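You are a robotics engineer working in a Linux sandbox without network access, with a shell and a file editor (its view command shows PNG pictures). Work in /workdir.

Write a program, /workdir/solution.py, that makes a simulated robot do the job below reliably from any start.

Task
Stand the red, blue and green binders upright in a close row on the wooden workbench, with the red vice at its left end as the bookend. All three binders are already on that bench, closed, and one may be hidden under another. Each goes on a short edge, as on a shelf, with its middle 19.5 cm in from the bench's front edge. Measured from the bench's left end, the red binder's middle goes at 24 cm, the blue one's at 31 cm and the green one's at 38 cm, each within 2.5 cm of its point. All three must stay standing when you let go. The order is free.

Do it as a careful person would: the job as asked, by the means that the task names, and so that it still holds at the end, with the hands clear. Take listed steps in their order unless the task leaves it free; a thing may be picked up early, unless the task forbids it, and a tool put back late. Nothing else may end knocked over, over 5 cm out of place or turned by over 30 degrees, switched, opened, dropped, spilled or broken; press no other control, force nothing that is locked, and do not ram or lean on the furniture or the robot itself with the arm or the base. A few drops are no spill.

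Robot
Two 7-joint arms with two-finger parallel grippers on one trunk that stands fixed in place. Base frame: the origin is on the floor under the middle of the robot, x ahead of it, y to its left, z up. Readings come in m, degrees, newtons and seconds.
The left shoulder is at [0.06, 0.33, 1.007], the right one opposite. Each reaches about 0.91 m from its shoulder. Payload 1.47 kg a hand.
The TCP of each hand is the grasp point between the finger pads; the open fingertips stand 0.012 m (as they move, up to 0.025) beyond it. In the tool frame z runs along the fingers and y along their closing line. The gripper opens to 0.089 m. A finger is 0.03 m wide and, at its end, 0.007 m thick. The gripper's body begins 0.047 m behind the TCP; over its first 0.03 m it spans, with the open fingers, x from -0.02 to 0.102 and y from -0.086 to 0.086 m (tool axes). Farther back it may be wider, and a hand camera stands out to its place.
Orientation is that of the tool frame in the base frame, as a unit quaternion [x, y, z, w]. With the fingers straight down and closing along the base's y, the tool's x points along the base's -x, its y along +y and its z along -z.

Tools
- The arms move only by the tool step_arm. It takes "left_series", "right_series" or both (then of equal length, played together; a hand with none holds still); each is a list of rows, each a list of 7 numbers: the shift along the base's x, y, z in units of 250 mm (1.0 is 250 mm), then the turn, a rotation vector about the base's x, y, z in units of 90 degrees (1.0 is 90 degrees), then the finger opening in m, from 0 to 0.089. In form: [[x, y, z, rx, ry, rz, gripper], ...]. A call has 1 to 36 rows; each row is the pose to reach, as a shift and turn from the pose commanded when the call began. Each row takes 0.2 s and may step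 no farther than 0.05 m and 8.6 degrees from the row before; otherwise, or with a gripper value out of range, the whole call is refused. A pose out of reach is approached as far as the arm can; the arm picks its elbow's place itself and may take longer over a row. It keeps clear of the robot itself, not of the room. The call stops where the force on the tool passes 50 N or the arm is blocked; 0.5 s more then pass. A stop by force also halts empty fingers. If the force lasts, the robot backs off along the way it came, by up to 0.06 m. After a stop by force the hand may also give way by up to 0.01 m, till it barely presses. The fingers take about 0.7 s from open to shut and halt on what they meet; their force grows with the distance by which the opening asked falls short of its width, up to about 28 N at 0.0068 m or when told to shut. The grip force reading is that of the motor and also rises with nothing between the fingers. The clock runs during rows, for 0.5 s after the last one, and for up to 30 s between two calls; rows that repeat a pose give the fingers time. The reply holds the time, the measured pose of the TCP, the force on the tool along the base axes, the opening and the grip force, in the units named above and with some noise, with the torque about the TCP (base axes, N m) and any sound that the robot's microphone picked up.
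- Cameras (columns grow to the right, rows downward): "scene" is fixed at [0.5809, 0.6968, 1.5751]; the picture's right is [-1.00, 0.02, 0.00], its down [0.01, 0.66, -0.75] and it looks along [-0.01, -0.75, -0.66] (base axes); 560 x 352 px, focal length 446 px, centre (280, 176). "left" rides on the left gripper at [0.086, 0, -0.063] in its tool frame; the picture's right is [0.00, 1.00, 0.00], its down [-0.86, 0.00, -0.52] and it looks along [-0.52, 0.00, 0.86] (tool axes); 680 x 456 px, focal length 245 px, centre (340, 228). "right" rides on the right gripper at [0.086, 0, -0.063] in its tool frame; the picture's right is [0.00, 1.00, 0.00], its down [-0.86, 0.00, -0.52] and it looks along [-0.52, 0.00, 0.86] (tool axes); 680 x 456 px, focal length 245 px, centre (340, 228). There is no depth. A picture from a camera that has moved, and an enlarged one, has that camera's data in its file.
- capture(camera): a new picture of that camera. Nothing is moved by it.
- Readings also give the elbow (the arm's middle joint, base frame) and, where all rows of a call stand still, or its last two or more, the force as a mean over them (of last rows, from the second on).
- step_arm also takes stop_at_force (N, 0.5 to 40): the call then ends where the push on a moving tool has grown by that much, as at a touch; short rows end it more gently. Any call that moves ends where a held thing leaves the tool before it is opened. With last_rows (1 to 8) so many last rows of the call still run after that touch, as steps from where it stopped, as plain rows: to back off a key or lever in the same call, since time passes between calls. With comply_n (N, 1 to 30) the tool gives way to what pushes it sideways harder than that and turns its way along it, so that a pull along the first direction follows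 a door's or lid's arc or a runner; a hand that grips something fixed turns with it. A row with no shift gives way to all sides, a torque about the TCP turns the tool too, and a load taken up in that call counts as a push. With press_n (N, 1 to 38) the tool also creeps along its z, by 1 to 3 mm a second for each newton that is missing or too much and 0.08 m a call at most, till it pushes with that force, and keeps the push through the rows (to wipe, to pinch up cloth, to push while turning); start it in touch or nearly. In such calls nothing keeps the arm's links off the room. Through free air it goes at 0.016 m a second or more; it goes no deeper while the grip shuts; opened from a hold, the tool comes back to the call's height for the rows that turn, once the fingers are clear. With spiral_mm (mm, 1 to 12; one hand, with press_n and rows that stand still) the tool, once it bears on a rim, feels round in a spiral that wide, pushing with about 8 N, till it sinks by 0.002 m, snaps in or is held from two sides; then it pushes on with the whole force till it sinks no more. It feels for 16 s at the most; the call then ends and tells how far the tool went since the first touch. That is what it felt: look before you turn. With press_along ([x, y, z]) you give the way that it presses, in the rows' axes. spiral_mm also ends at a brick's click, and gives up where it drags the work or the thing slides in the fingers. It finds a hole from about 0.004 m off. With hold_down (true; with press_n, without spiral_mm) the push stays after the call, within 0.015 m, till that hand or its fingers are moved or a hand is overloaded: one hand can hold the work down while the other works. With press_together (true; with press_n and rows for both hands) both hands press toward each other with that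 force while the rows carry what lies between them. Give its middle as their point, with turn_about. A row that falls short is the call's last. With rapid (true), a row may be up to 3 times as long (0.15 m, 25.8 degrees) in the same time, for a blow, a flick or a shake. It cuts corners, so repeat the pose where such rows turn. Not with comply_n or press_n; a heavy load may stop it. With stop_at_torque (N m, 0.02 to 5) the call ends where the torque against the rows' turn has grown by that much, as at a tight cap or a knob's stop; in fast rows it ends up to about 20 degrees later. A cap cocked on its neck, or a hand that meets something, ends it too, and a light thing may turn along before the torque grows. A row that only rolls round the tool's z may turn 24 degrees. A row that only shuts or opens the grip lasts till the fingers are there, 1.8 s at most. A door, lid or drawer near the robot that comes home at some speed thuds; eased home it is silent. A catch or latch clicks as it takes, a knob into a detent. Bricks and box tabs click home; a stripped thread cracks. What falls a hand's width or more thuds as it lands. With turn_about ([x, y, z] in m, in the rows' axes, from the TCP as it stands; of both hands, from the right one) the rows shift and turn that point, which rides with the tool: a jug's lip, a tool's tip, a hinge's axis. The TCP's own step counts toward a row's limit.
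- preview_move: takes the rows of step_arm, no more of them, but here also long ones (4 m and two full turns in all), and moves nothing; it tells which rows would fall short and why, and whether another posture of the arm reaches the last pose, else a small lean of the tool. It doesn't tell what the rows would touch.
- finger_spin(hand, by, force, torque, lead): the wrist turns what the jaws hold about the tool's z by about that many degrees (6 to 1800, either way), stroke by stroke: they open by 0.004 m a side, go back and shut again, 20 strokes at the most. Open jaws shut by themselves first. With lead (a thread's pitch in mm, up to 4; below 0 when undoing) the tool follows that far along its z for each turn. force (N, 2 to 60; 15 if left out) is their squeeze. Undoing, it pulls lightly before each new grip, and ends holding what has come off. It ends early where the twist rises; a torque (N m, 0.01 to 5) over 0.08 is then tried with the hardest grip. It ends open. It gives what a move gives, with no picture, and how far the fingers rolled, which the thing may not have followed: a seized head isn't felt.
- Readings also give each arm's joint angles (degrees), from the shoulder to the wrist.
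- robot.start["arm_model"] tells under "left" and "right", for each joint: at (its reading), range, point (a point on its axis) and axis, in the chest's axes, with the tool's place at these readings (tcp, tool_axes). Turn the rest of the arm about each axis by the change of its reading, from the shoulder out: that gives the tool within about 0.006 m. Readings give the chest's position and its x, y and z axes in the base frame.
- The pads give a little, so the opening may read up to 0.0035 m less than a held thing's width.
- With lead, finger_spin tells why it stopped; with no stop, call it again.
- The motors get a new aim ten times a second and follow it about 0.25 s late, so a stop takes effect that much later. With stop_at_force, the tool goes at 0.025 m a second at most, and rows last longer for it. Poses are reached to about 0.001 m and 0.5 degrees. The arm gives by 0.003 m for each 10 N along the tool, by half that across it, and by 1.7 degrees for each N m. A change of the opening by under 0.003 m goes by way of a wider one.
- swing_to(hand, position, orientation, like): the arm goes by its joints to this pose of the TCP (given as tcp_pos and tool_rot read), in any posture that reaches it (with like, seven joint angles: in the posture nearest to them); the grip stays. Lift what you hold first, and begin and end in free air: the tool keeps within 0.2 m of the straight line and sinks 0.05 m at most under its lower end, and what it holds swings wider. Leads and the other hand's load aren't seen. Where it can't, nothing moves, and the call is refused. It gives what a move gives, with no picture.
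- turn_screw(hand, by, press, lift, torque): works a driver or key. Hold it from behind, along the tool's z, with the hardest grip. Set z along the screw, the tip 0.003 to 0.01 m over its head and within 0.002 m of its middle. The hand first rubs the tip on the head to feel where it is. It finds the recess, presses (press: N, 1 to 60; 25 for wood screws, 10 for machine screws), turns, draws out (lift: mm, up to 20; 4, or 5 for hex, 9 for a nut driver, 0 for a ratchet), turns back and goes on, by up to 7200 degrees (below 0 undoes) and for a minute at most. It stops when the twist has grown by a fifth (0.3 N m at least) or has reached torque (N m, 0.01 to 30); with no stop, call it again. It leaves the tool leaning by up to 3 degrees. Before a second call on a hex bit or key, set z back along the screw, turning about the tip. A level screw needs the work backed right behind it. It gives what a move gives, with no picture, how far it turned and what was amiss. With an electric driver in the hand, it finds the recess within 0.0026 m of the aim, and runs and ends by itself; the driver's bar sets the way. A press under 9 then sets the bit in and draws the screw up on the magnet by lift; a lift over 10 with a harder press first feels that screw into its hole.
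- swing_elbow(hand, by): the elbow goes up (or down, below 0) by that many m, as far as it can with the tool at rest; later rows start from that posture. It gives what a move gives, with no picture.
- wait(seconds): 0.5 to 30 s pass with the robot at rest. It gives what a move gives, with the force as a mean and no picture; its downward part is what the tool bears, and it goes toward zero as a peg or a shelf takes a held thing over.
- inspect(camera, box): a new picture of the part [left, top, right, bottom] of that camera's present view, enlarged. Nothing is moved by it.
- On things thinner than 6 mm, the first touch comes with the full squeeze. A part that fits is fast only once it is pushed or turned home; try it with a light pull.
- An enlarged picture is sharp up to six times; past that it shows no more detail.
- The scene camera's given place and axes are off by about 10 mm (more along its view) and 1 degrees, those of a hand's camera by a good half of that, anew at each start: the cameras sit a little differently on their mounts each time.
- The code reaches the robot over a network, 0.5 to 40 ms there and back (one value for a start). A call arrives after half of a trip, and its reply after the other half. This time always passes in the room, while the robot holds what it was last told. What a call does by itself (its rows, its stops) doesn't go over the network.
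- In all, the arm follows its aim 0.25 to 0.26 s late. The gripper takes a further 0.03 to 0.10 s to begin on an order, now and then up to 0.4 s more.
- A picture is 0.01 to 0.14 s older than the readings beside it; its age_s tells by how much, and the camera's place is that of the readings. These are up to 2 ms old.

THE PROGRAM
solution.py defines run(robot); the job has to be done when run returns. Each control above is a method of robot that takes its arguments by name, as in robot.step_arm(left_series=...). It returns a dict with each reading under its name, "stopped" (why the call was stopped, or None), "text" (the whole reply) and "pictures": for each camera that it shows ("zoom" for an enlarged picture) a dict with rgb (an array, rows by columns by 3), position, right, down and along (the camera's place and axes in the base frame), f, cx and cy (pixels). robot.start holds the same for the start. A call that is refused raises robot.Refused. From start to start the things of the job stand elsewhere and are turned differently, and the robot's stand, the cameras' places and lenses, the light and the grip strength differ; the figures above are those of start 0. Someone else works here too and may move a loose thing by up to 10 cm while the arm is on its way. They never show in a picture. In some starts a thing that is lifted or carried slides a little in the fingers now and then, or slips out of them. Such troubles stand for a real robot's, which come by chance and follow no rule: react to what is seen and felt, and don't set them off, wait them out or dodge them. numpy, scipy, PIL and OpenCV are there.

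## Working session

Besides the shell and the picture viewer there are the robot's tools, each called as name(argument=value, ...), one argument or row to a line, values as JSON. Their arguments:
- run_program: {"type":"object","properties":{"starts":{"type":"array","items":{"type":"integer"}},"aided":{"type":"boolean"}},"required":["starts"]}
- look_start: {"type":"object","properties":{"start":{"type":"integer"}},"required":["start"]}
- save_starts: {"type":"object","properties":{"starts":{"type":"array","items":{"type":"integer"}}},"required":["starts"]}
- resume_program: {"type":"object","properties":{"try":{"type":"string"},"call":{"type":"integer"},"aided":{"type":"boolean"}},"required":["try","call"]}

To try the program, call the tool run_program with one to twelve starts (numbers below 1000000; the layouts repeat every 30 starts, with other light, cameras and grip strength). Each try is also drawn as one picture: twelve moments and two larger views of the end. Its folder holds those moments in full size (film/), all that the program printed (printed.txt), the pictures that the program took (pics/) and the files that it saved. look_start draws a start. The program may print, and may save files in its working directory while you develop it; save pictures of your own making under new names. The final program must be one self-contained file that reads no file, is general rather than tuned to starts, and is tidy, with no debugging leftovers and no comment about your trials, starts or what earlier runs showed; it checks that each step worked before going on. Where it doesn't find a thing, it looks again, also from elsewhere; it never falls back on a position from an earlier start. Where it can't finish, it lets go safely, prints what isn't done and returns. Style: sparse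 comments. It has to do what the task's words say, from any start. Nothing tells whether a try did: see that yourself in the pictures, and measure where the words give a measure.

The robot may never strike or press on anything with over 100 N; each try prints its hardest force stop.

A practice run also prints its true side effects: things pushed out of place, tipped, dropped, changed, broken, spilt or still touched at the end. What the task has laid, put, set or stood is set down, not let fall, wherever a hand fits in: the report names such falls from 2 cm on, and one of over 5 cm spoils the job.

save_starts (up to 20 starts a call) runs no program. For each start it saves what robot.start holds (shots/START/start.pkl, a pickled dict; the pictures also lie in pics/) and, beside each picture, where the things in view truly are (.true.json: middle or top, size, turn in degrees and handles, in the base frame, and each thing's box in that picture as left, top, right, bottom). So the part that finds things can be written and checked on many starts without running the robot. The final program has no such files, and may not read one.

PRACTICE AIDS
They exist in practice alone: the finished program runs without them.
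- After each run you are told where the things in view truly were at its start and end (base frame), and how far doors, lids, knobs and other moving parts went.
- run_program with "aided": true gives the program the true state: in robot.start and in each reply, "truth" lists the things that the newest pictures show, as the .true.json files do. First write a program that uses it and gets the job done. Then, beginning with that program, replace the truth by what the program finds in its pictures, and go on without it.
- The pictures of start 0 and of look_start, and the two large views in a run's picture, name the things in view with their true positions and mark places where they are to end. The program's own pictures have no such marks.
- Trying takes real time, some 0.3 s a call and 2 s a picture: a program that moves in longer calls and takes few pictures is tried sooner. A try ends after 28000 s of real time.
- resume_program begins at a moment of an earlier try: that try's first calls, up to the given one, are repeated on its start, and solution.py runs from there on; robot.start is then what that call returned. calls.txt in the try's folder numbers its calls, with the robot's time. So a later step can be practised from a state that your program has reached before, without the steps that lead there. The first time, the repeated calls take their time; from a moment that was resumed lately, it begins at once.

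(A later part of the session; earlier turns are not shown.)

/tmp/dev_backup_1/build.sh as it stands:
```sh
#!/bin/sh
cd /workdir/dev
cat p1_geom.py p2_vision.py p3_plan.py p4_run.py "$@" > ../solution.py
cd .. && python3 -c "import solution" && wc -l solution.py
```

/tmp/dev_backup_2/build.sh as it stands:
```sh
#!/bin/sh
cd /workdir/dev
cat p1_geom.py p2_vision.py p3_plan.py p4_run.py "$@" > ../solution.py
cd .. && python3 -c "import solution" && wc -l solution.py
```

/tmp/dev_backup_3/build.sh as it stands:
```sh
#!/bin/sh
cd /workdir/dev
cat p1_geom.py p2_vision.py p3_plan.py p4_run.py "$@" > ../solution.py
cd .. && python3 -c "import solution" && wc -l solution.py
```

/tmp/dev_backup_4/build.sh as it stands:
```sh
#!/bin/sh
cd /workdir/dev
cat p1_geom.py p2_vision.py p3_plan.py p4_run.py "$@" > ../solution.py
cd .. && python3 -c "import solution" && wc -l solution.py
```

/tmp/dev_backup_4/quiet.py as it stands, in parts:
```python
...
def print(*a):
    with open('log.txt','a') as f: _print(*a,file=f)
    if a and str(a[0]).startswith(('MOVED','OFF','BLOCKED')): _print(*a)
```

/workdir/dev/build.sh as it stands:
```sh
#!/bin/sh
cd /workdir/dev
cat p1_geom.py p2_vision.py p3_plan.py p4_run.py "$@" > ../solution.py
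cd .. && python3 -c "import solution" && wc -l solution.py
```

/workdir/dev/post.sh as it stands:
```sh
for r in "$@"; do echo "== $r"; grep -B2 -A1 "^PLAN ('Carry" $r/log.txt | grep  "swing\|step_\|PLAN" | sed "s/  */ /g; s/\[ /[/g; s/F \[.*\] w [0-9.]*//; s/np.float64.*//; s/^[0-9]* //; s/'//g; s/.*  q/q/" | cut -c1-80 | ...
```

run_program(
  starts=[120000,220030],
  aided=true,
)

```text
start 120000: the program ran to its end; ended at 230 s after 123 calls; force stops 0; side effects: none; picture: runs/043_start120000/film.png
truly, at the start (base frame, m): report binder middle [0.65, 0.18, 0.925], turned 26.0 degrees; report binder middle [0.64, -0.105, 0.975], turned 50.0 degrees; report binder middle [0.65, -0.115, 0.925], turned 20.0 degrees; vice screw bar middle [0.5, 0.41, 0.946], turned to -0.0 degrees (shut 0.0, open 200.0); vice jaw middle [0.575, 0.41, 0.97], slid to -0.0 (shut 0.0, open 0.08)
truly, at the end (base frame, m): report binder middle [0.775, 0.264, 1.045], turned 90.0 degrees; fitting bench top top [0.905, -0.25, 0.9], turned -90.0 degrees; report binder middle [0.772, 0.188, 1.045], turned 90.0 degrees; report binder middle [0.771, 0.113, 1.045], turned 89.0 degrees; vice jaw middle [0.575, 0.41, 0.97], slid to -0.0 (shut 0.0, open 0.08); vice screw bar middle [0.5, 0.41, 0.946], turned to -0.0 degrees (shut 0.0, open 200.0)
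truly, parts that move: vice screw bar turns from 0 (shut) to 200 (open) degrees: -0 at the start, -0 to -0 on the way, -0 at the end; vice jaw slides from 0 (shut) to 80 (open) mm: -0 at the start, -0 to -0 on the way, -0 at the end
All three binders stand in their places.

start 220030: the program ran to its end; ended at 225 s after 122 calls; force stops 0; side effects: none; picture: runs/043_start220030/film.png
truly, at the start (base frame, m): report binder middle [0.6, 0.13, 0.925], turned 26.0 degrees; fitting bench top top [0.855, -0.3, 0.9], turned -90.0 degrees; report binder middle [0.59, -0.155, 0.975], turned 50.0 degrees; report binder middle [0.6, -0.165, 0.925], turned 20.0 degrees; vice screw bar middle [0.45, 0.36, 0.946], turned to -0.0 degrees (shut 0.0, open 200.0); vice jaw middle [0.524, 0.36, 0.97], slid to -0.0 (shut 0.0, open 0.08)
truly, at the end (base frame, m): report binder middle [0.722, 0.215, 1.045], turned 90.0 degrees; fitting bench top top [0.855, -0.3, 0.9], turned -90.0 degrees; report binder middle [0.718, 0.14, 1.045], turned 90.0 degrees; report binder middle [0.724, 0.065, 1.045], turned 90.0 degrees; vice jaw middle [0.524, 0.36, 0.97], slid to -0.0 (shut 0.0, open 0.08); vice screw bar middle [0.45, 0.36, 0.946], turned to -0.0 degrees (shut 0.0, open 200.0)
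truly, parts that move: vice screw bar turns from 0 (shut) to 200 (open) degrees: -0 at the start, -0 to -0 on the way, -0 at the end; vice jaw slides from 0 (shut) to 80 (open) mm: -0 at the start, -0 to -0 on the way, -0 at the end
All three binders stand in their places.
```

```bash
cd /workdir; dev/build.sh; sed 's/np.float64//; s/  */ /g; s/\[ /[/g; s/ q \[.*//' runs/043_start120000/log.txt | cut -c1-150 | sed -n 14,135p
```

```text
1119 solution.py
22 preview right_series every row is in reach
PLAN ('Carry', 'red', 'right', (0, 0), 0.089, (-0.097)) 0.1
23 step_ r 58.0 [-88 -318 23] [0 0 -90] F [0.6, -0.4, 0.1] w 0.0886
REFRESH 1 0.3 red [69 -319 25] [0 0 0] err [-1 1 0] | blue [60 -605 75] [0 0 0] err [0 0 0] | green? [60 -606 25] [0 0 0] err [-10 9 0]
25 step_ r 61.5 [-25 -322 27] [0 0 -90] F [0.8, -0.6, 0.2] w 0.0886
26 step_ r 63.0 [-26 -322 25] [0 0 -90] F [-1.6, -2.6, -0.5] w 0.0498
TRACK red exp [71 -322 25] [0 0 0] got [70 -319 25] [0 0 0] ('err [0 1 0]', (0.94)) 0.6
28 step_ r 66.5 [-26 -321 98] [0 0 -60] F [-0.3, 0.8, -7.2] w 0.0498
TRACK red exp [71 -321 97] [0 0 30] got [69 -322 97] [-1 1 30] ('err [-1 -1 0]', (0.92)) 0.5
30 step_ r 68.2 [-27 -320 96] [0 0 -60] F [-0.7, -0.2, -6.6] w 0.0498
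31 step_ r 70.7 [-27 -320 140] [0 -1 -30] F [0.8, 0.0, -5.7] w 0.0498
TRACK red exp [70 -320 141] [0 -1 60] got None 0.5
33 step_ r 74.0 [-27 -319 148] [0 0 0] F [1.0, -0.9, -5.4] w 0.0498
TRACK red exp [70 -318 148] [0 0 90] got [69 -318 149] [0 2 90] ('err [0 0 1]', (0.93)) 0.6
35 step_ r 76.9 [-28 -238 146] [0 0 0] F [-0.1, -1.0, -4.1] w 0.0498
TRACK red exp [69 -238 147] [0 0 90] got [68 -238 148] [0 1 90] ('err [-1 0 1]', (0.92)) 0.6
37 step_ r 78.8 [-26 -234 148] [0 0 0] F [0.8, -1.5, -3.7] w 0.0498
38 step_ r 81.6 [96 -235 146] [0 0 0] F [2.2, -0.5, -2.5] w 0.0498
TRACK red exp [193 -234 146] [0 0 90] got [194 -234 144] [0 1 90] ('err [2 1 -3]', (0.66)) 0.5
40 step_ r 83.4 [97 -234 148] [0 1 0] F [-1.9, 0.4, -3.5] w 0.0498
41 step_ r 85.5 [99 -235 143] [0 0 0] F [0.3, 0.1, -3.0] w 0.0498
42 step_ r 86.8 [99 -235 144] [0 0 0] F [-0.4, 0.5, 1.1] w 0.0577
43 step_ r 88.6 [41 -234 145] [0 0 0] F [0.2, -0.4, -0.2] w 0.0577
44 step_ r 92.3 [-79 -398 419] [-15 1 0] F [-0.1, 0.0, 0.3] w 0.0577
45 swing r 95.1 [-77 -837 436] [27 44 36] F [1.0, -0.4, 0.7] w 0.0577
46 step_ r 96.5 [-77 -836 437] [27 44 36] F [0.6, 0.8, -0.4] w 0.0889
REFRESH 2 4.8 red [195 -235 145] [0 0 90] err [0 1 0] | blue [59 -606 75] [0 0 0] err [0 -1 0] | green? [59 -606 25] [0 0 0] err [-11 9 0]
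49 swing r 104.0 [-80 -607 380] [0 65 0] F [-0.1, -0.5, -0.1] w 0.0889
50 preview right_series every row is in reach
PLAN ('Push', 'blue', 'right', ('hook', 65), 0.089, (0.0)) 0.5
51 step_ r 108.7 [208 -605 145] [0 65 0] F [-1.1, 1.0, -0.5] w 0.0889
REFRESH 1 0.3 red [195 -235 145] [0 0 90] err [0 1 0] | blue [59 -605 75] [0 0 0] err [0 0 0] | green? [59 -606 25] [0 0 0] err [-11 9 0]
53 step_ r 112.0 [210 -604 88] [0 65 0] F [-0.7, -0.3, -0.1] w 0.0889
54 step_ r 115.4 [152 -607 93] [1 65 0] F [6.3, 0.1, 4.7] w 0.0889
55 step_ r 117.3 [164 -607 165] [1 65 0] F [-0.1, -0.1, 0.8] w 0.0889
56 step_ r 120.6 [-79 -607 380] [1 65 0] F [0.9, 0.3, 1.2] w 0.0889
57 swing r 122.1 [-77 -836 436] [28 45 36] F [-0.2, -0.8, -0.3] w 0.0889
58 step_ r 123.3 [-77 -836 436] [28 45 36] F [-0.8, -0.7, -0.3] w 0.0889
REFRESH 2 0.3 red [195 -235 145] [0 0 90] err [0 1 0] | blue [18 -607 75] [0 0 0] err [0 -1 0] | green [70 -615 25] [0 0 0] err [0 0 0]
61 swing r 126.5 [-137 -399 419] [-15 0 -90] F [0.2, -1.1, 0.4] w 0.0889
62 preview right_series every row is in reach
PLAN ('Carry', 'blue', 'right', (0.07, 0), 0.089, (-0.094)) 0.2
63 step_ r 130.1 [-136 -539 78] [0 0 -90] F [-0.6, 0.8, -0.4] w 0.0889
REFRESH 1 0.2 red [195 -235 145] [0 0 90] err [0 1 0] | blue [18 -606 75] [0 0 0] err [0 0 0] | green [69 -615 25] [0 0 0] err [-1 0 0]
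65 step_ r 133.5 [-75 -537 74] [0 0 -90] F [0.5, -0.1, -0.3] w 0.0889
66 step_ r 135.0 [-75 -537 75] [0 0 -90] F [-2.1, -1.6, 4.5] w 0.0501
TRACK blue exp [19 -606 75] [0 0 0] got [18 -606 75] [0 0 0] ('err [0 0 0]', (0.94)) 0.5
68 step_ r 138.5 [-68 -547 188] [0 3 -60] F [-1.8, -0.2, -5.1] w 0.0501
TRACK blue exp [24 -608 148] [0 3 30] got None 0.4
70 step_ r 140.1 [-67 -547 190] [1 3 -59] F [0.9, -0.7, -7.1] w 0.0501
71 step_ r 143.4 [-29 -573 288] [0 11 -31] F [0.2, 0.5, -8.3] w 0.0501
TRACK blue exp [52 -609 211] [0 11 59] got [49 -609 212] [0 11 59] ('err [-1 1 1]', (0.9)) 0.6
73 step_ r 146.6 [34 -605 336] [0 25 0] F [0.0, -0.1, -8.3] w 0.0501
TRACK blue exp [89 -605 232] [0 25 90] got [87 -605 234] [0 26 90] ('err [0 0 1]', (0.94)) 0.7
75 step_ r 148.6 [34 -607 336] [0 25 0] F [-0.1, 0.0, -7.3] w 0.0501
76 step_ r 153.1 [66 -400 284] [0 25 0] F [0.3, -0.6, -7.9] w 0.0501
TRACK blue exp [122 -401 181] [0 25 90] got [119 -401 183] [0 25 90] ('err [0 0 1]', (0.9)) 0.7
78 step_ r 156.9 [-44 -399 221] [0 0 0] F [0.5, -0.2, -3.5] w 0.0501
TRACK blue exp [51 -399 152] [0 0 90] got [46 -399 150] [0 2 90] ('err [-1 0 1]', (0.9)) 0.5
80 step_ r 158.6 [-45 -400 218] [0 -1 0] F [-2.4, 0.4, -0.2] w 0.0501
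81 step_ r 159.8 [-43 -401 219] [0 0 0] F [-1.2, 1.1, -1.7] w 0.0501
82 step_ r 160.9 [-44 -400 220] [0 1 0] F [0.7, 0.6, -6.4] w 0.0501
83 step_ r 163.2 [-42 -310 220] [0 1 0] F [-0.1, -0.6, -4.7] w 0.0501
TRACK blue exp [51 -310 145] [0 1 90] got [48 -310 149] [0 1 90] ('err [-1 0 1]', (0.87)) 0.6
85 step_ r 165.1 [-45 -309 221] [0 1 0] F [-0.2, -0.3, -7.0] w 0.0501
86 step_ r 168.2 [101 -311 220] [-1 0 0] F [0.6, 0.0, -7.6] w 0.0501
TRACK blue exp [195 -312 146] [-1 0 90] got [191 -312 149] [-1 2 90] ('err [-1 0 1]', (0.67)) 0.5
88 step_ r 171.1 [101 -310 217] [-1 -1 0] F [-1.3, 0.4, -3.0] w 0.0501
89 step_ r 173.2 [101 -310 216] [0 0 0] F [-0.4, 0.3, -0.7] w 0.0577
90 step_ r 174.7 [41 -309 217] [0 0 0] F [-1.1, -0.3, -0.1] w 0.0577
91 step_ r 177.7 [-82 -402 421] [-15 -1 0] F [0.6, 0.2, -0.1] w 0.0577
92 swing r 180.2 [-77 -836 437] [27 45 36] F [-1.1, 0.5, 0.2] w 0.0577
93 step_ r 181.8 [-76 -837 436] [28 45 37] F [1.1, -0.6, 1.3] w 0.0888
REFRESH 2 0.4 red [195 -235 145] [0 0 90] err [0 1 0] | blue [191 -311 145] [0 0 90] err [-1 1 0] | green [70 -615 25] [0 0 0] err [0 0 0]
96 swing_to REFUSED it found no way there; nothing moved
97 step_ r 187.3 [-86 -400 420] [-15 0 -90] F [0.7, -0.2, 0.4] w 0.0888
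98 preview right_series every row is in reach
PLAN ('Carry', 'green', 'right', (0, 0), 0.089, (-0.097)) 0.2
99 step_ r 191.4 [-89 -615 26] [0 0 -90] F [-0.1, -0.1, -0.3] w 0.0888
REFRESH 1 0.2 red [195 -235 145] [0 0 90] err [0 1 0] | blue [192 -312 145] [0 0 90] err [0 0 0] | green [70 -615 25] [0 0 0] err [0 0 0]
101 step_ r 194.9 [-25 -616 24] [0 0 -90] F [0.1, -0.1, -0.6] w 0.0888
102 step_ r 196.5 [-25 -616 25] [0 0 -90] F [-1.5, -1.9, 7.2] w 0.0499
TRACK green exp [72 -615 25] [0 0 0] got [70 -615 25] [0 0 0] ('err [0 0 0]', (0.91)) 0.6
104 step_ r 200.7 [-26 -615 95] [0 1 -60] F [-0.5, 0.1, -6.3] w 0.0499
TRACK green exp [71 -615 94] [0 1 30] got None 0.5
106 step_ r 203.6 [-27 -614 140] [0 0 -30] F [-0.5, 0.2, -7.4] w 0.0499
TRACK green exp [70 -614 141] [0 0 60] got [67 -615 140] [-1 1 60] ('err [-1 0 0]', (0.89)) 0.4
108 step_ r 206.7 [-26 -616 148] [0 0 0] F [-1.0, -0.2, -6.0] w 0.0499
TRACK green exp [71 -616 148] [0 0 90] got [69 -616 148] [0 1 90] ('err [0 0 1]', (0.93)) 0.6
110 step_ r 211.5 [-27 -385 149] [0 -1 0] F [0.9, -2.2, 0.8] w 0.0499
111 step_ r 212.6 [-26 -385 150] [0 0 0] F [1.1, -0.4, -3.7] w 0.0499
112 step_ r 213.8 [-26 -385 152] [0 0 0] F [-0.2, -0.2, -5.1] w 0.0499
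TRACK green exp [70 -385 146] [0 0 90] got [67 -385 148] [0 1 90] ('err [-1 1 1]', (0.89)) 0.4
114 step_ r 217.7 [97 -386 153] [0 1 0] F [-0.5, -0.6, -3.8] w 0.0499
TRACK green exp [194 -386 146] [0 1 90] got [191 -386 149] [0 1 90] ('err [0 1 2]', (0.62)) 0.6
116 step_ r 219.9 [97 -385 150] [0 0 0] F [-0.4, 0.9, -3.8] w 0.0499
117 step_ r 221.2 [97 -386 151] [0 1 0] F [0.2, -0.2, 0.8] w 0.0574
118 step_ r 222.8 [37 -385 152] [0 1 0] F [-0.6, 0.0, 0.7] w 0.0574
119 step_ r 225.9 [-82 -400 420] [-15 1 0] F [0.1, -0.4, 0.0] w 0.0574
120 swing r 228.8 [-76 -837 437] [27 45 36] F [0.5, -0.3, -0.2] w 0.0574
121 step_ r 230.3 [-76 -837 437] [27 45 36] F [-0.3, 0.4, -0.2] w 0.0889
REFRESH 2 0.4 red [195 -235 145] [0 0 90] err [0 1 0] | blue [191 -311 145] [0 0 90] err [-1 1 0] | green [190 -387 145] [0 0 90] err [-1 0 0]
PLAN None 0.0
```

```bash
cd /workdir; cmp solution.py /tmp/solution_v4.py && echo same; python3 -c "print([(n, n%30) for n in [300012,310033,320024,330015,340036,350027,360018,370039,380030,390021,400042,410033]])"
```

```text
same
[(300012, 12), (310033, 13), (320024, 14), (330015, 15), (340036, 16), (350027, 17), (360018, 18), (370039, 19), (380030, 20), (390021, 21), (400042, 22), (410033, 23)]
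```

run_program(
  starts=[300012,310023,320024,330015,340026,350037,360018,370029,380030,390021,400032,410033],
)

```text
start 300012: the program ran to its end; ended at 223 s after 116 calls; force stops 0; side effects: none; picture: runs/044_start300012/film.png
truly, at the start (base frame, m): report binder middle [0.6, 0.08, 0.925], turned 26.0 degrees; fitting bench top top [0.855, -0.35, 0.9], turned -90.0 degrees; report binder middle [0.59, -0.205, 0.975], turned 50.0 degrees; report binder middle [0.6, -0.215, 0.925], turned 20.0 degrees; vice screw bar middle [0.45, 0.31, 0.946], turned to -0.0 degrees (shut 0.0, open 200.0); vice jaw middle [0.524, 0.31, 0.97], slid to -0.0 (shut 0.0, open 0.08)
truly, at the end (base frame, m): report binder middle [0.723, 0.165, 1.045], turned 91.0 degrees; fitting bench top top [0.855, -0.35, 0.9], turned -90.0 degrees; report binder middle [0.725, 0.087, 1.045], turned 90.0 degrees; report binder middle [0.723, 0.014, 1.045], turned 90.0 degrees; vice jaw middle [0.524, 0.31, 0.97], slid to -0.0 (shut 0.0, open 0.08); vice screw bar middle [0.45, 0.31, 0.946], turned to -0.0 degrees (shut 0.0, open 200.0)
truly, parts that move: vice screw bar turns from 0 (shut) to 200 (open) degrees: -0 at the start, -0 to -0 on the way, -0 at the end; vice jaw slides from 0 (shut) to 80 (open) mm: -0 at the start, -0 to -0 on the way, -0 at the end
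All three binders stand in their places.

start 310023: the program ran to its end; ended at 220 s after 117 calls; force stops 0; side effects: none; picture: runs/044_start310023/film.png
truly, at the start (base frame, m): report binder middle [0.6, 0.13, 0.925], turned 26.0 degrees; fitting bench top top [0.855, -0.3, 0.9], turned -90.0 degrees; report binder middle [0.59, -0.155, 0.975], turned 50.0 degrees; report binder middle [0.6, -0.165, 0.925], turned 20.0 degrees; vice screw bar middle [0.45, 0.36, 0.946], turned to -0.0 degrees (shut 0.0, open 200.0); vice jaw middle [0.524, 0.36, 0.97], slid to -0.0 (shut 0.0, open 0.08)
truly, at the end (base frame, m): report binder middle [0.724, 0.214, 1.045], turned 91.0 degrees; fitting bench top top [0.855, -0.3, 0.9], turned -90.0 degrees; report binder middle [0.724, 0.138, 1.045], turned 90.0 degrees; report binder middle [0.724, 0.063, 1.045], turned 90.0 degrees; vice jaw middle [0.524, 0.36, 0.97], slid to -0.0 (shut 0.0, open 0.08); vice screw bar middle [0.45, 0.36, 0.946], turned to -0.0 degrees (shut 0.0, open 200.0)
truly, parts that move: vice screw bar turns from 0 (shut) to 200 (open) degrees: -0 at the start, -0 to -0 on the way, -0 at the end; vice jaw slides from 0 (shut) to 80 (open) mm: -0 at the start, -0 to -0 on the way, -0 at the end
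All three binders stand in their places.

start 320024: the program ran to its end; ended at 214 s after 111 calls; force stops 0; side effects: none; picture: runs/044_start320024/film.png
truly, at the start (base frame, m): report binder middle [0.6, 0.13, 0.925], turned 26.0 degrees; fitting bench top top [0.855, -0.3, 0.9], turned -90.0 degrees; report binder middle [0.59, -0.155, 0.975], turned 50.0 degrees; report binder middle [0.6, -0.165, 0.925], turned 20.0 degrees; vice screw bar middle [0.45, 0.36, 0.946], turned to -0.0 degrees (shut 0.0, open 200.0); vice jaw middle [0.524, 0.36, 0.97], slid to -0.0 (shut 0.0, open 0.08)
truly, at the end (base frame, m): report binder middle [0.723, 0.216, 1.045], turned 90.0 degrees; fitting bench top top [0.855, -0.3, 0.9], turned -90.0 degrees; report binder middle [0.726, 0.141, 1.045], turned 91.0 degrees; report binder middle [0.722, 0.065, 1.045], turned 90.0 degrees; vice jaw middle [0.524, 0.36, 0.97], slid to -0.0 (shut 0.0, open 0.08); vice screw bar middle [0.45, 0.36, 0.946], turned to -0.0 degrees (shut 0.0, open 200.0)
truly, parts that move: vice screw bar turns from 0 (shut) to 200 (open) degrees: -0 at the start, -0 to -0 on the way, -0 at the end; vice jaw slides from 0 (shut) to 80 (open) mm: -0 at the start, -0 to -0 on the way, -0 at the end
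All three binders stand in their places.

start 330015: the program ran to its end; ended at 263 s after 145 calls; force stops 0; side effects: none; picture: runs/044_start330015/film.png
truly, at the start (base frame, m): report binder middle [0.6, 0.08, 0.925], turned 26.0 degrees; fitting bench top top [0.855, -0.35, 0.9], turned -90.0 degrees; report binder middle [0.59, -0.205, 0.975], turned 50.0 degrees; report binder middle [0.6, -0.215, 0.925], turned 20.0 degrees; vice screw bar middle [0.45, 0.31, 0.946], turned to -0.0 degrees (shut 0.0, open 200.0); vice jaw middle [0.524, 0.31, 0.97], slid to -0.0 (shut 0.0, open 0.08)
truly, at the end (base frame, m): report binder middle [0.723, 0.163, 1.045], turned 90.0 degrees; fitting bench top top [0.855, -0.35, 0.9], turned -90.0 degrees; report binder middle [0.727, 0.089, 1.045], turned 90.0 degrees; report binder middle [0.722, 0.012, 1.045], turned 89.0 degrees; vice jaw middle [0.524, 0.31, 0.97], slid to -0.0 (shut 0.0, open 0.08); vice screw bar middle [0.45, 0.31, 0.946], turned to -0.0 degrees (shut 0.0, open 200.0)
truly, parts that move: vice screw bar turns from 0 (shut) to 200 (open) degrees: -0 at the start, -0 to -0 on the way, -0 at the end; vice jaw slides from 0 (shut) to 80 (open) mm: -0 at the start, -0 to -0 on the way, -0 at the end
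Trouble with the blue binder: it has shifted in the fingers
All three binders stand in their places.

start 340026: the program ran to its end; ended at 218 s after 116 calls; force stops 0; side effects: none; picture: runs/044_start340026/film.png
truly, at the start (base frame, m): report binder middle [0.6, 0.13, 0.925], turned 26.0 degrees; fitting bench top top [0.855, -0.3, 0.9], turned -90.0 degrees; report binder middle [0.59, -0.155, 0.975], turned 50.0 degrees; report binder middle [0.6, -0.165, 0.925], turned 20.0 degrees; vice screw bar middle [0.45, 0.36, 0.946], turned to -0.0 degrees (shut 0.0, open 200.0); vice jaw middle [0.525, 0.36, 0.97], slid to -0.0 (shut 0.0, open 0.08)
truly, at the end (base frame, m): report binder middle [0.721, 0.215, 1.045], turned 90.0 degrees; fitting bench top top [0.855, -0.3, 0.9], turned -90.0 degrees; report binder middle [0.722, 0.139, 1.045], turned 90.0 degrees; report binder middle [0.724, 0.065, 1.045], turned 91.0 degrees; vice jaw middle [0.525, 0.36, 0.97], slid to -0.0 (shut 0.0, open 0.08); vice screw bar middle [0.45, 0.36, 0.946], turned to -0.0 degrees (shut 0.0, open 200.0)
truly, parts that move: vice screw bar turns from 0 (shut) to 200 (open) degrees: -0 at the start, -0 to -0 on the way, -0 at the end; vice jaw slides from 0 (shut) to 80 (open) mm: -0 at the start, -0 to -0 on the way, -0 at the end
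All three binders stand in their places.

start 350037: the program ran to its end; ended at 217 s after 114 calls; force stops 0; side effects: none; picture: runs/044_start350037/film.png
truly, at the start (base frame, m): report binder middle [0.6, 0.13, 0.925], turned 26.0 degrees; fitting bench top top [0.855, -0.3, 0.9], turned -90.0 degrees; report binder middle [0.59, -0.155, 0.975], turned 50.0 degrees; report binder middle [0.6, -0.165, 0.925], turned 20.0 degrees; vice screw bar middle [0.45, 0.36, 0.946], turned to -0.0 degrees (shut 0.0, open 200.0); vice jaw middle [0.525, 0.36, 0.97], slid to -0.0 (shut 0.0, open 0.08)
truly, at the end (base frame, m): report binder middle [0.724, 0.213, 1.045], turned 90.0 degrees; fitting bench top top [0.855, -0.3, 0.9], turned -90.0 degrees; report binder middle [0.72, 0.139, 1.045], turned 90.0 degrees; report binder middle [0.725, 0.064, 1.045], turned 90.0 degrees; vice jaw middle [0.525, 0.36, 0.97], slid to -0.0 (shut 0.0, open 0.08); vice screw bar middle [0.45, 0.36, 0.946], turned to -0.0 degrees (shut 0.0, open 200.0)
truly, parts that move: vice screw bar turns from 0 (shut) to 200 (open) degrees: -0 at the start, -0 to -0 on the way, -0 at the end; vice jaw slides from 0 (shut) to 80 (open) mm: -0 at the start, -0 to -0 on the way, -0 at the end
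All three binders stand in their places.

start 360018: the program ran to its end; ended at 227 s after 123 calls; force stops 0; side effects: none; picture: runs/044_start360018/film.png
truly, at the start (base frame, m): report binder middle [0.55, 0.13, 0.925], turned 26.0 degrees; fitting bench top top [0.805, -0.3, 0.9], turned -90.0 degrees; report binder middle [0.54, -0.155, 0.975], turned 50.0 degrees; report binder middle [0.55, -0.165, 0.925], turned 20.0 degrees; vice screw bar middle [0.4, 0.36, 0.946], turned to -0.0 degrees (shut 0.0, open 200.0); vice jaw middle [0.475, 0.36, 0.97], slid to -0.0 (shut 0.0, open 0.08)
truly, at the end (base frame, m): report binder middle [0.674, 0.213, 1.045], turned 91.0 degrees; fitting bench top top [0.805, -0.3, 0.9], turned -90.0 degrees; report binder middle [0.67, 0.137, 1.045], turned 90.0 degrees; report binder middle [0.674, 0.062, 1.045], turned 90.0 degrees; vice jaw middle [0.475, 0.36, 0.97], slid to -0.0 (shut 0.0, open 0.08); vice screw bar middle [0.4, 0.36, 0.946], turned to -0.0 degrees (shut 0.0, open 200.0)
truly, parts that move: vice screw bar turns from 0 (shut) to 200 (open) degrees: -0 at the start, -0 to -0 on the way, -0 at the end; vice jaw slides from 0 (shut) to 80 (open) mm: -0 at the start, -0 to -0 on the way, -0 at the end
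All three binders stand in their places.

start 370029: the program ran to its end; ended at 237 s after 126 calls; force stops 0; side effects: none; picture: runs/044_start370029/film.png
truly, at the start (base frame, m): report binder middle [0.65, 0.18, 0.925], turned 26.0 degrees; report binder middle [0.64, -0.105, 0.975], turned 50.0 degrees; report binder middle [0.65, -0.115, 0.925], turned 20.0 degrees; vice screw bar middle [0.5, 0.41, 0.946], turned to -0.0 degrees (shut 0.0, open 200.0); vice jaw middle [0.574, 0.41, 0.97], slid to -0.0 (shut 0.0, open 0.08)
truly, at the end (base frame, m): report binder middle [0.775, 0.266, 1.045], turned 91.0 degrees; fitting bench top top [0.905, -0.25, 0.9], turned -90.0 degrees; report binder middle [0.775, 0.191, 1.045], turned 89.0 degrees; report binder middle [0.771, 0.117, 1.045], turned 90.0 degrees; vice jaw middle [0.574, 0.41, 0.97], slid to -0.0 (shut 0.0, open 0.08); vice screw bar middle [0.5, 0.41, 0.946], turned to -0.0 degrees (shut 0.0, open 200.0)
truly, parts that move: vice screw bar turns from 0 (shut) to 200 (open) degrees: -0 at the start, -0 to -0 on the way, -0 at the end; vice jaw slides from 0 (shut) to 80 (open) mm: -0 at the start, -0 to -0 on the way, -0 at the end
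All three binders stand in their places.

start 380030: the program ran to its end; ended at 216 s after 113 calls; force stops 0; side effects: none; picture: runs/044_start380030/film.png
truly, at the start (base frame, m): report binder middle [0.65, 0.13, 0.925], turned 26.0 degrees; fitting bench top top [0.905, -0.3, 0.9], turned -90.0 degrees; report binder middle [0.64, -0.155, 0.975], turned 50.0 degrees; report binder middle [0.65, -0.165, 0.925], turned 20.0 degrees; vice screw bar middle [0.5, 0.36, 0.946], turned to -0.0 degrees (shut 0.0, open 200.0); vice jaw middle [0.575, 0.36, 0.97], slid to -0.0 (shut 0.0, open 0.08)
truly, at the end (base frame, m): report binder middle [0.775, 0.212, 1.045], turned 90.0 degrees; fitting bench top top [0.905, -0.3, 0.9], turned -90.0 degrees; report binder middle [0.776, 0.139, 1.045], turned 90.0 degrees; report binder middle [0.775, 0.061, 1.045], turned 90.0 degrees; vice jaw middle [0.575, 0.36, 0.97], slid to -0.0 (shut 0.0, open 0.08); vice screw bar middle [0.5, 0.36, 0.946], turned to -0.0 degrees (shut 0.0, open 200.0)
truly, parts that move: vice screw bar turns from 0 (shut) to 200 (open) degrees: -0 at the start, -0 to -0 on the way, -0 at the end; vice jaw slides from 0 (shut) to 80 (open) mm: -0 at the start, -0 to -0 on the way, -0 at the end
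All three binders stand in their places.

start 390021: the program ran to its end; ended at 219 s after 115 calls; force stops 0; side effects: none; picture: runs/044_start390021/film.png
truly, at the start (base frame, m): report binder middle [0.65, 0.13, 0.925], turned 26.0 degrees; fitting bench top top [0.905, -0.3, 0.9], turned -90.0 degrees; report binder middle [0.64, -0.155, 0.975], turned 50.0 degrees; report binder middle [0.65, -0.165, 0.925], turned 20.0 degrees; vice screw bar middle [0.5, 0.36, 0.946], turned to -0.0 degrees (shut 0.0, open 200.0); vice jaw middle [0.575, 0.36, 0.97], slid to -0.0 (shut 0.0, open 0.08)
truly, at the end (base frame, m): report binder middle [0.774, 0.215, 1.045], turned 90.0 degrees; fitting bench top top [0.905, -0.3, 0.9], turned -90.0 degrees; report binder middle [0.774, 0.141, 1.045], turned 91.0 degrees; report binder middle [0.775, 0.064, 1.045], turned 90.0 degrees; vice jaw middle [0.575, 0.36, 0.97], slid to -0.0 (shut 0.0, open 0.08); vice screw bar middle [0.5, 0.36, 0.946], turned to -0.0 degrees (shut 0.0, open 200.0)
truly, parts that move: vice screw bar turns from 0 (shut) to 200 (open) degrees: -0 at the start, -0 to -0 on the way, -0 at the end; vice jaw slides from 0 (shut) to 80 (open) mm: -0 at the start, -0 to -0 on the way, -0 at the end
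All three binders stand in their places.

start 400032: the program ran to its end; ended at 216 s after 115 calls; force stops 0; side effects: none; picture: runs/044_start400032/film.png
truly, at the start (base frame, m): report binder middle [0.6, 0.08, 0.925], turned 26.0 degrees; fitting bench top top [0.855, -0.35, 0.9], turned -90.0 degrees; report binder middle [0.59, -0.205, 0.975], turned 50.0 degrees; report binder middle [0.6, -0.215, 0.925], turned 20.0 degrees; vice screw bar middle [0.45, 0.31, 0.946], turned to -0.0 degrees (shut 0.0, open 200.0); vice jaw middle [0.524, 0.31, 0.97], slid to -0.0 (shut 0.0, open 0.08)
truly, at the end (base frame, m): report binder middle [0.723, 0.166, 1.045], turned 91.0 degrees; fitting bench top top [0.855, -0.35, 0.9], turned -90.0 degrees; report binder middle [0.725, 0.091, 1.045], turned 91.0 degrees; report binder middle [0.724, 0.013, 1.045], turned 89.0 degrees; vice jaw middle [0.524, 0.31, 0.97], slid to -0.0 (shut 0.0, open 0.08); vice screw bar middle [0.45, 0.31, 0.946], turned to -0.0 degrees (shut 0.0, open 200.0)
truly, parts that move: vice screw bar turns from 0 (shut) to 200 (open) degrees: -0 at the start, -0 to -0 on the way, -0 at the end; vice jaw slides from 0 (shut) to 80 (open) mm: -0 at the start, -0 to -0 on the way, -0 at the end
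All three binders stand in their places.

start 410033: the program ran to its end; ended at 224 s after 121 calls; force stops 0; side effects: none; picture: runs/044_start410033/film.png
truly, at the start (base frame, m): report binder middle [0.55, 0.18, 0.925], turned 26.0 degrees; report binder middle [0.54, -0.105, 0.975], turned 50.0 degrees; report binder middle [0.55, -0.115, 0.925], turned 20.0 degrees; vice screw bar middle [0.4, 0.41, 0.946], turned to -0.0 degrees (shut 0.0, open 200.0); vice jaw middle [0.474, 0.41, 0.97], slid to -0.0 (shut 0.0, open 0.08)
truly, at the end (base frame, m): report binder middle [0.675, 0.265, 1.045], turned 90.0 degrees; fitting bench top top [0.805, -0.25, 0.9], turned -90.0 degrees; report binder middle [0.671, 0.19, 1.045], turned 90.0 degrees; report binder middle [0.676, 0.114, 1.045], turned 90.0 degrees; vice jaw middle [0.474, 0.41, 0.97], slid to -0.0 (shut 0.0, open 0.08); vice screw bar middle [0.4, 0.41, 0.946], turned to -0.0 degrees (shut 0.0, open 200.0)
truly, parts that move: vice screw bar turns from 0 (shut) to 200 (open) degrees: -0 at the start, -0 to -0 on the way, -0 at the end; vice jaw slides from 0 (shut) to 80 (open) mm: -0 at the start, -0 to -0 on the way, -0 at the end
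All three binders stand in their places.
```

View /workdir/runs/044_start330015/film.png

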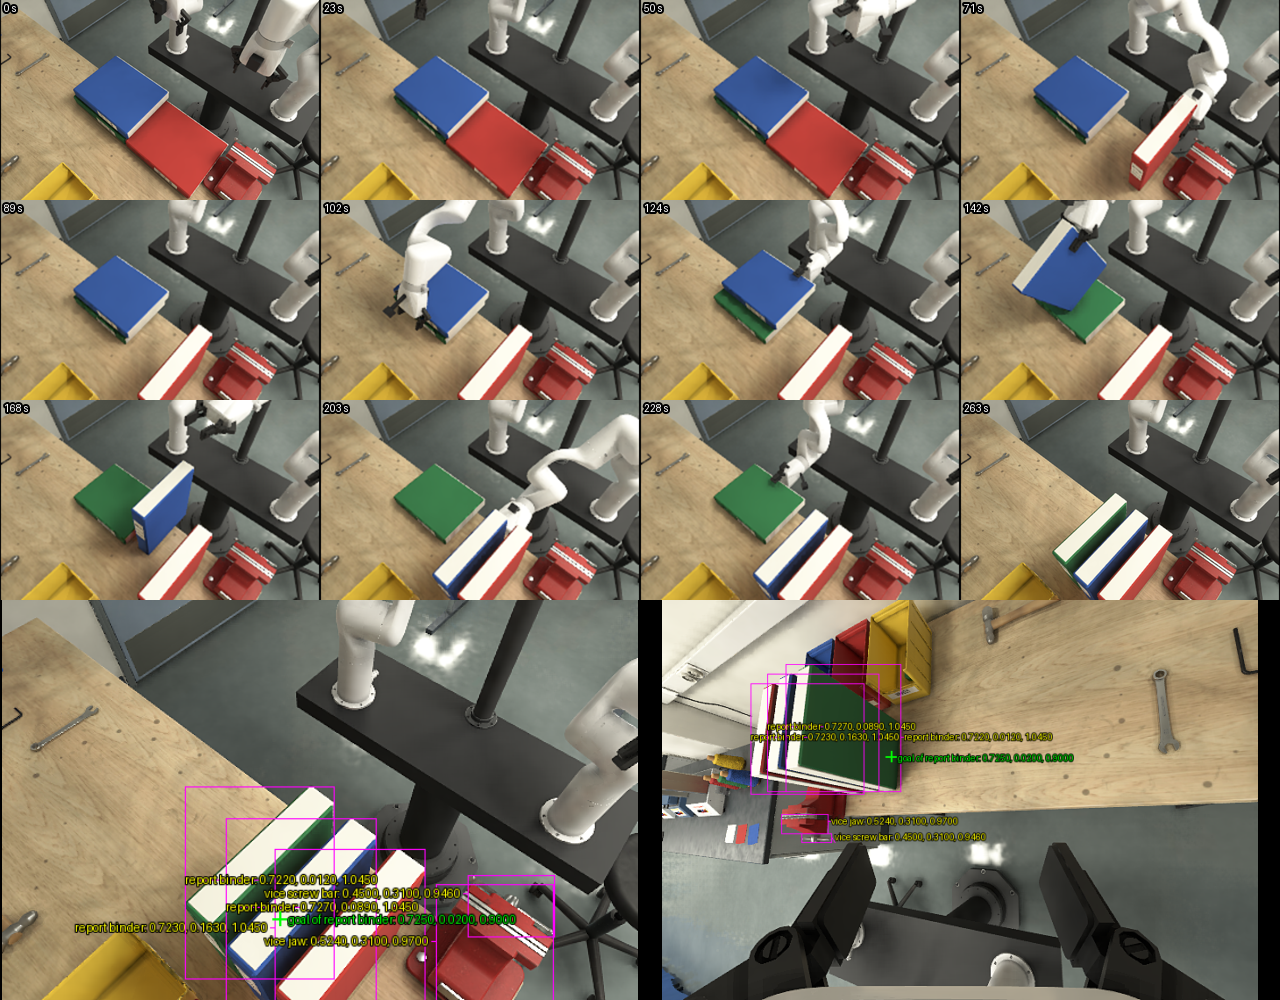

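```bash
cd /workdir; python3 -c "
used=[120000,130021,140042,150003,160024,170045,180006,190027,200048,210009,220030,230051,300012,310023,320024,330015,340026,350037,360018,370029,380030,390021,400032,410033]
left=sorted(set(range(30))-{n%30 for n in used}); print(left); print([510000+30011*30//30*0+ 30*1237*i+k for i,k in enumerate(left)])"; ls runs/044_start330015/pics | tr '\n' ' '
```

```text
[13, 16, 17, 19, 22, 24, 25, 26, 28, 29]
[510013, 547126, 584237, 621349, 658462, 695574, 732685, 769796, 806908, 844019]
000_left.json 000_left.png 000_right.json 000_right.png 000_scene.json 000_scene.png 002_left.json 002_left.png 005_right.json 005_right.png 007_left.json 007_left.png 010_left.json 010_left.png 012_left.json 012_left.png 014_right.json 014_right.png 017_right.json 017_right.png 019_right.json 019_right.png 020_left.json 020_left.png 022_right.json 022_right.png 027_left.json 027_left.png 031_left.json 031_left.png 033_left.json 033_left.png 036_left.json 036_left.png 038_left.json 038_left.png 042_left.json 042_left.png 045_left.json 045_left.png 054_left.json 054_left.png 055_right.json 055_right.png 060_left.json 060_left.png 069_left.json 069_left.png 070_right.json 070_right.png 075_left.json 075_left.png 079_left.json 079_left.png 081_left.json 081_left.png 085_left.json 085_left.png 089_left.json 089_left.png 094_left.json 094_left.png 104_left.json 104_left.png 112_left.json 112_left.png 113_right.json 113_right.png 118_right.json 118_right.png 121_right.json 121_right.png 123_right.json 123_right.png 126_right.json 126_right.png 133_right.json 133_right.png 143_left.json 143_left.png 144_right.json 144_right.png 148_left.json 148_left.png 152_left.json 152_left.png 154_left.json 154_left.png 156_left.json 156_left.png 158_left.json 158_left.png 162_left.json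 162_left.png 164_left.json 164_left.png 172_left.json 172_left.png 173_right.json 173_right.png 
```

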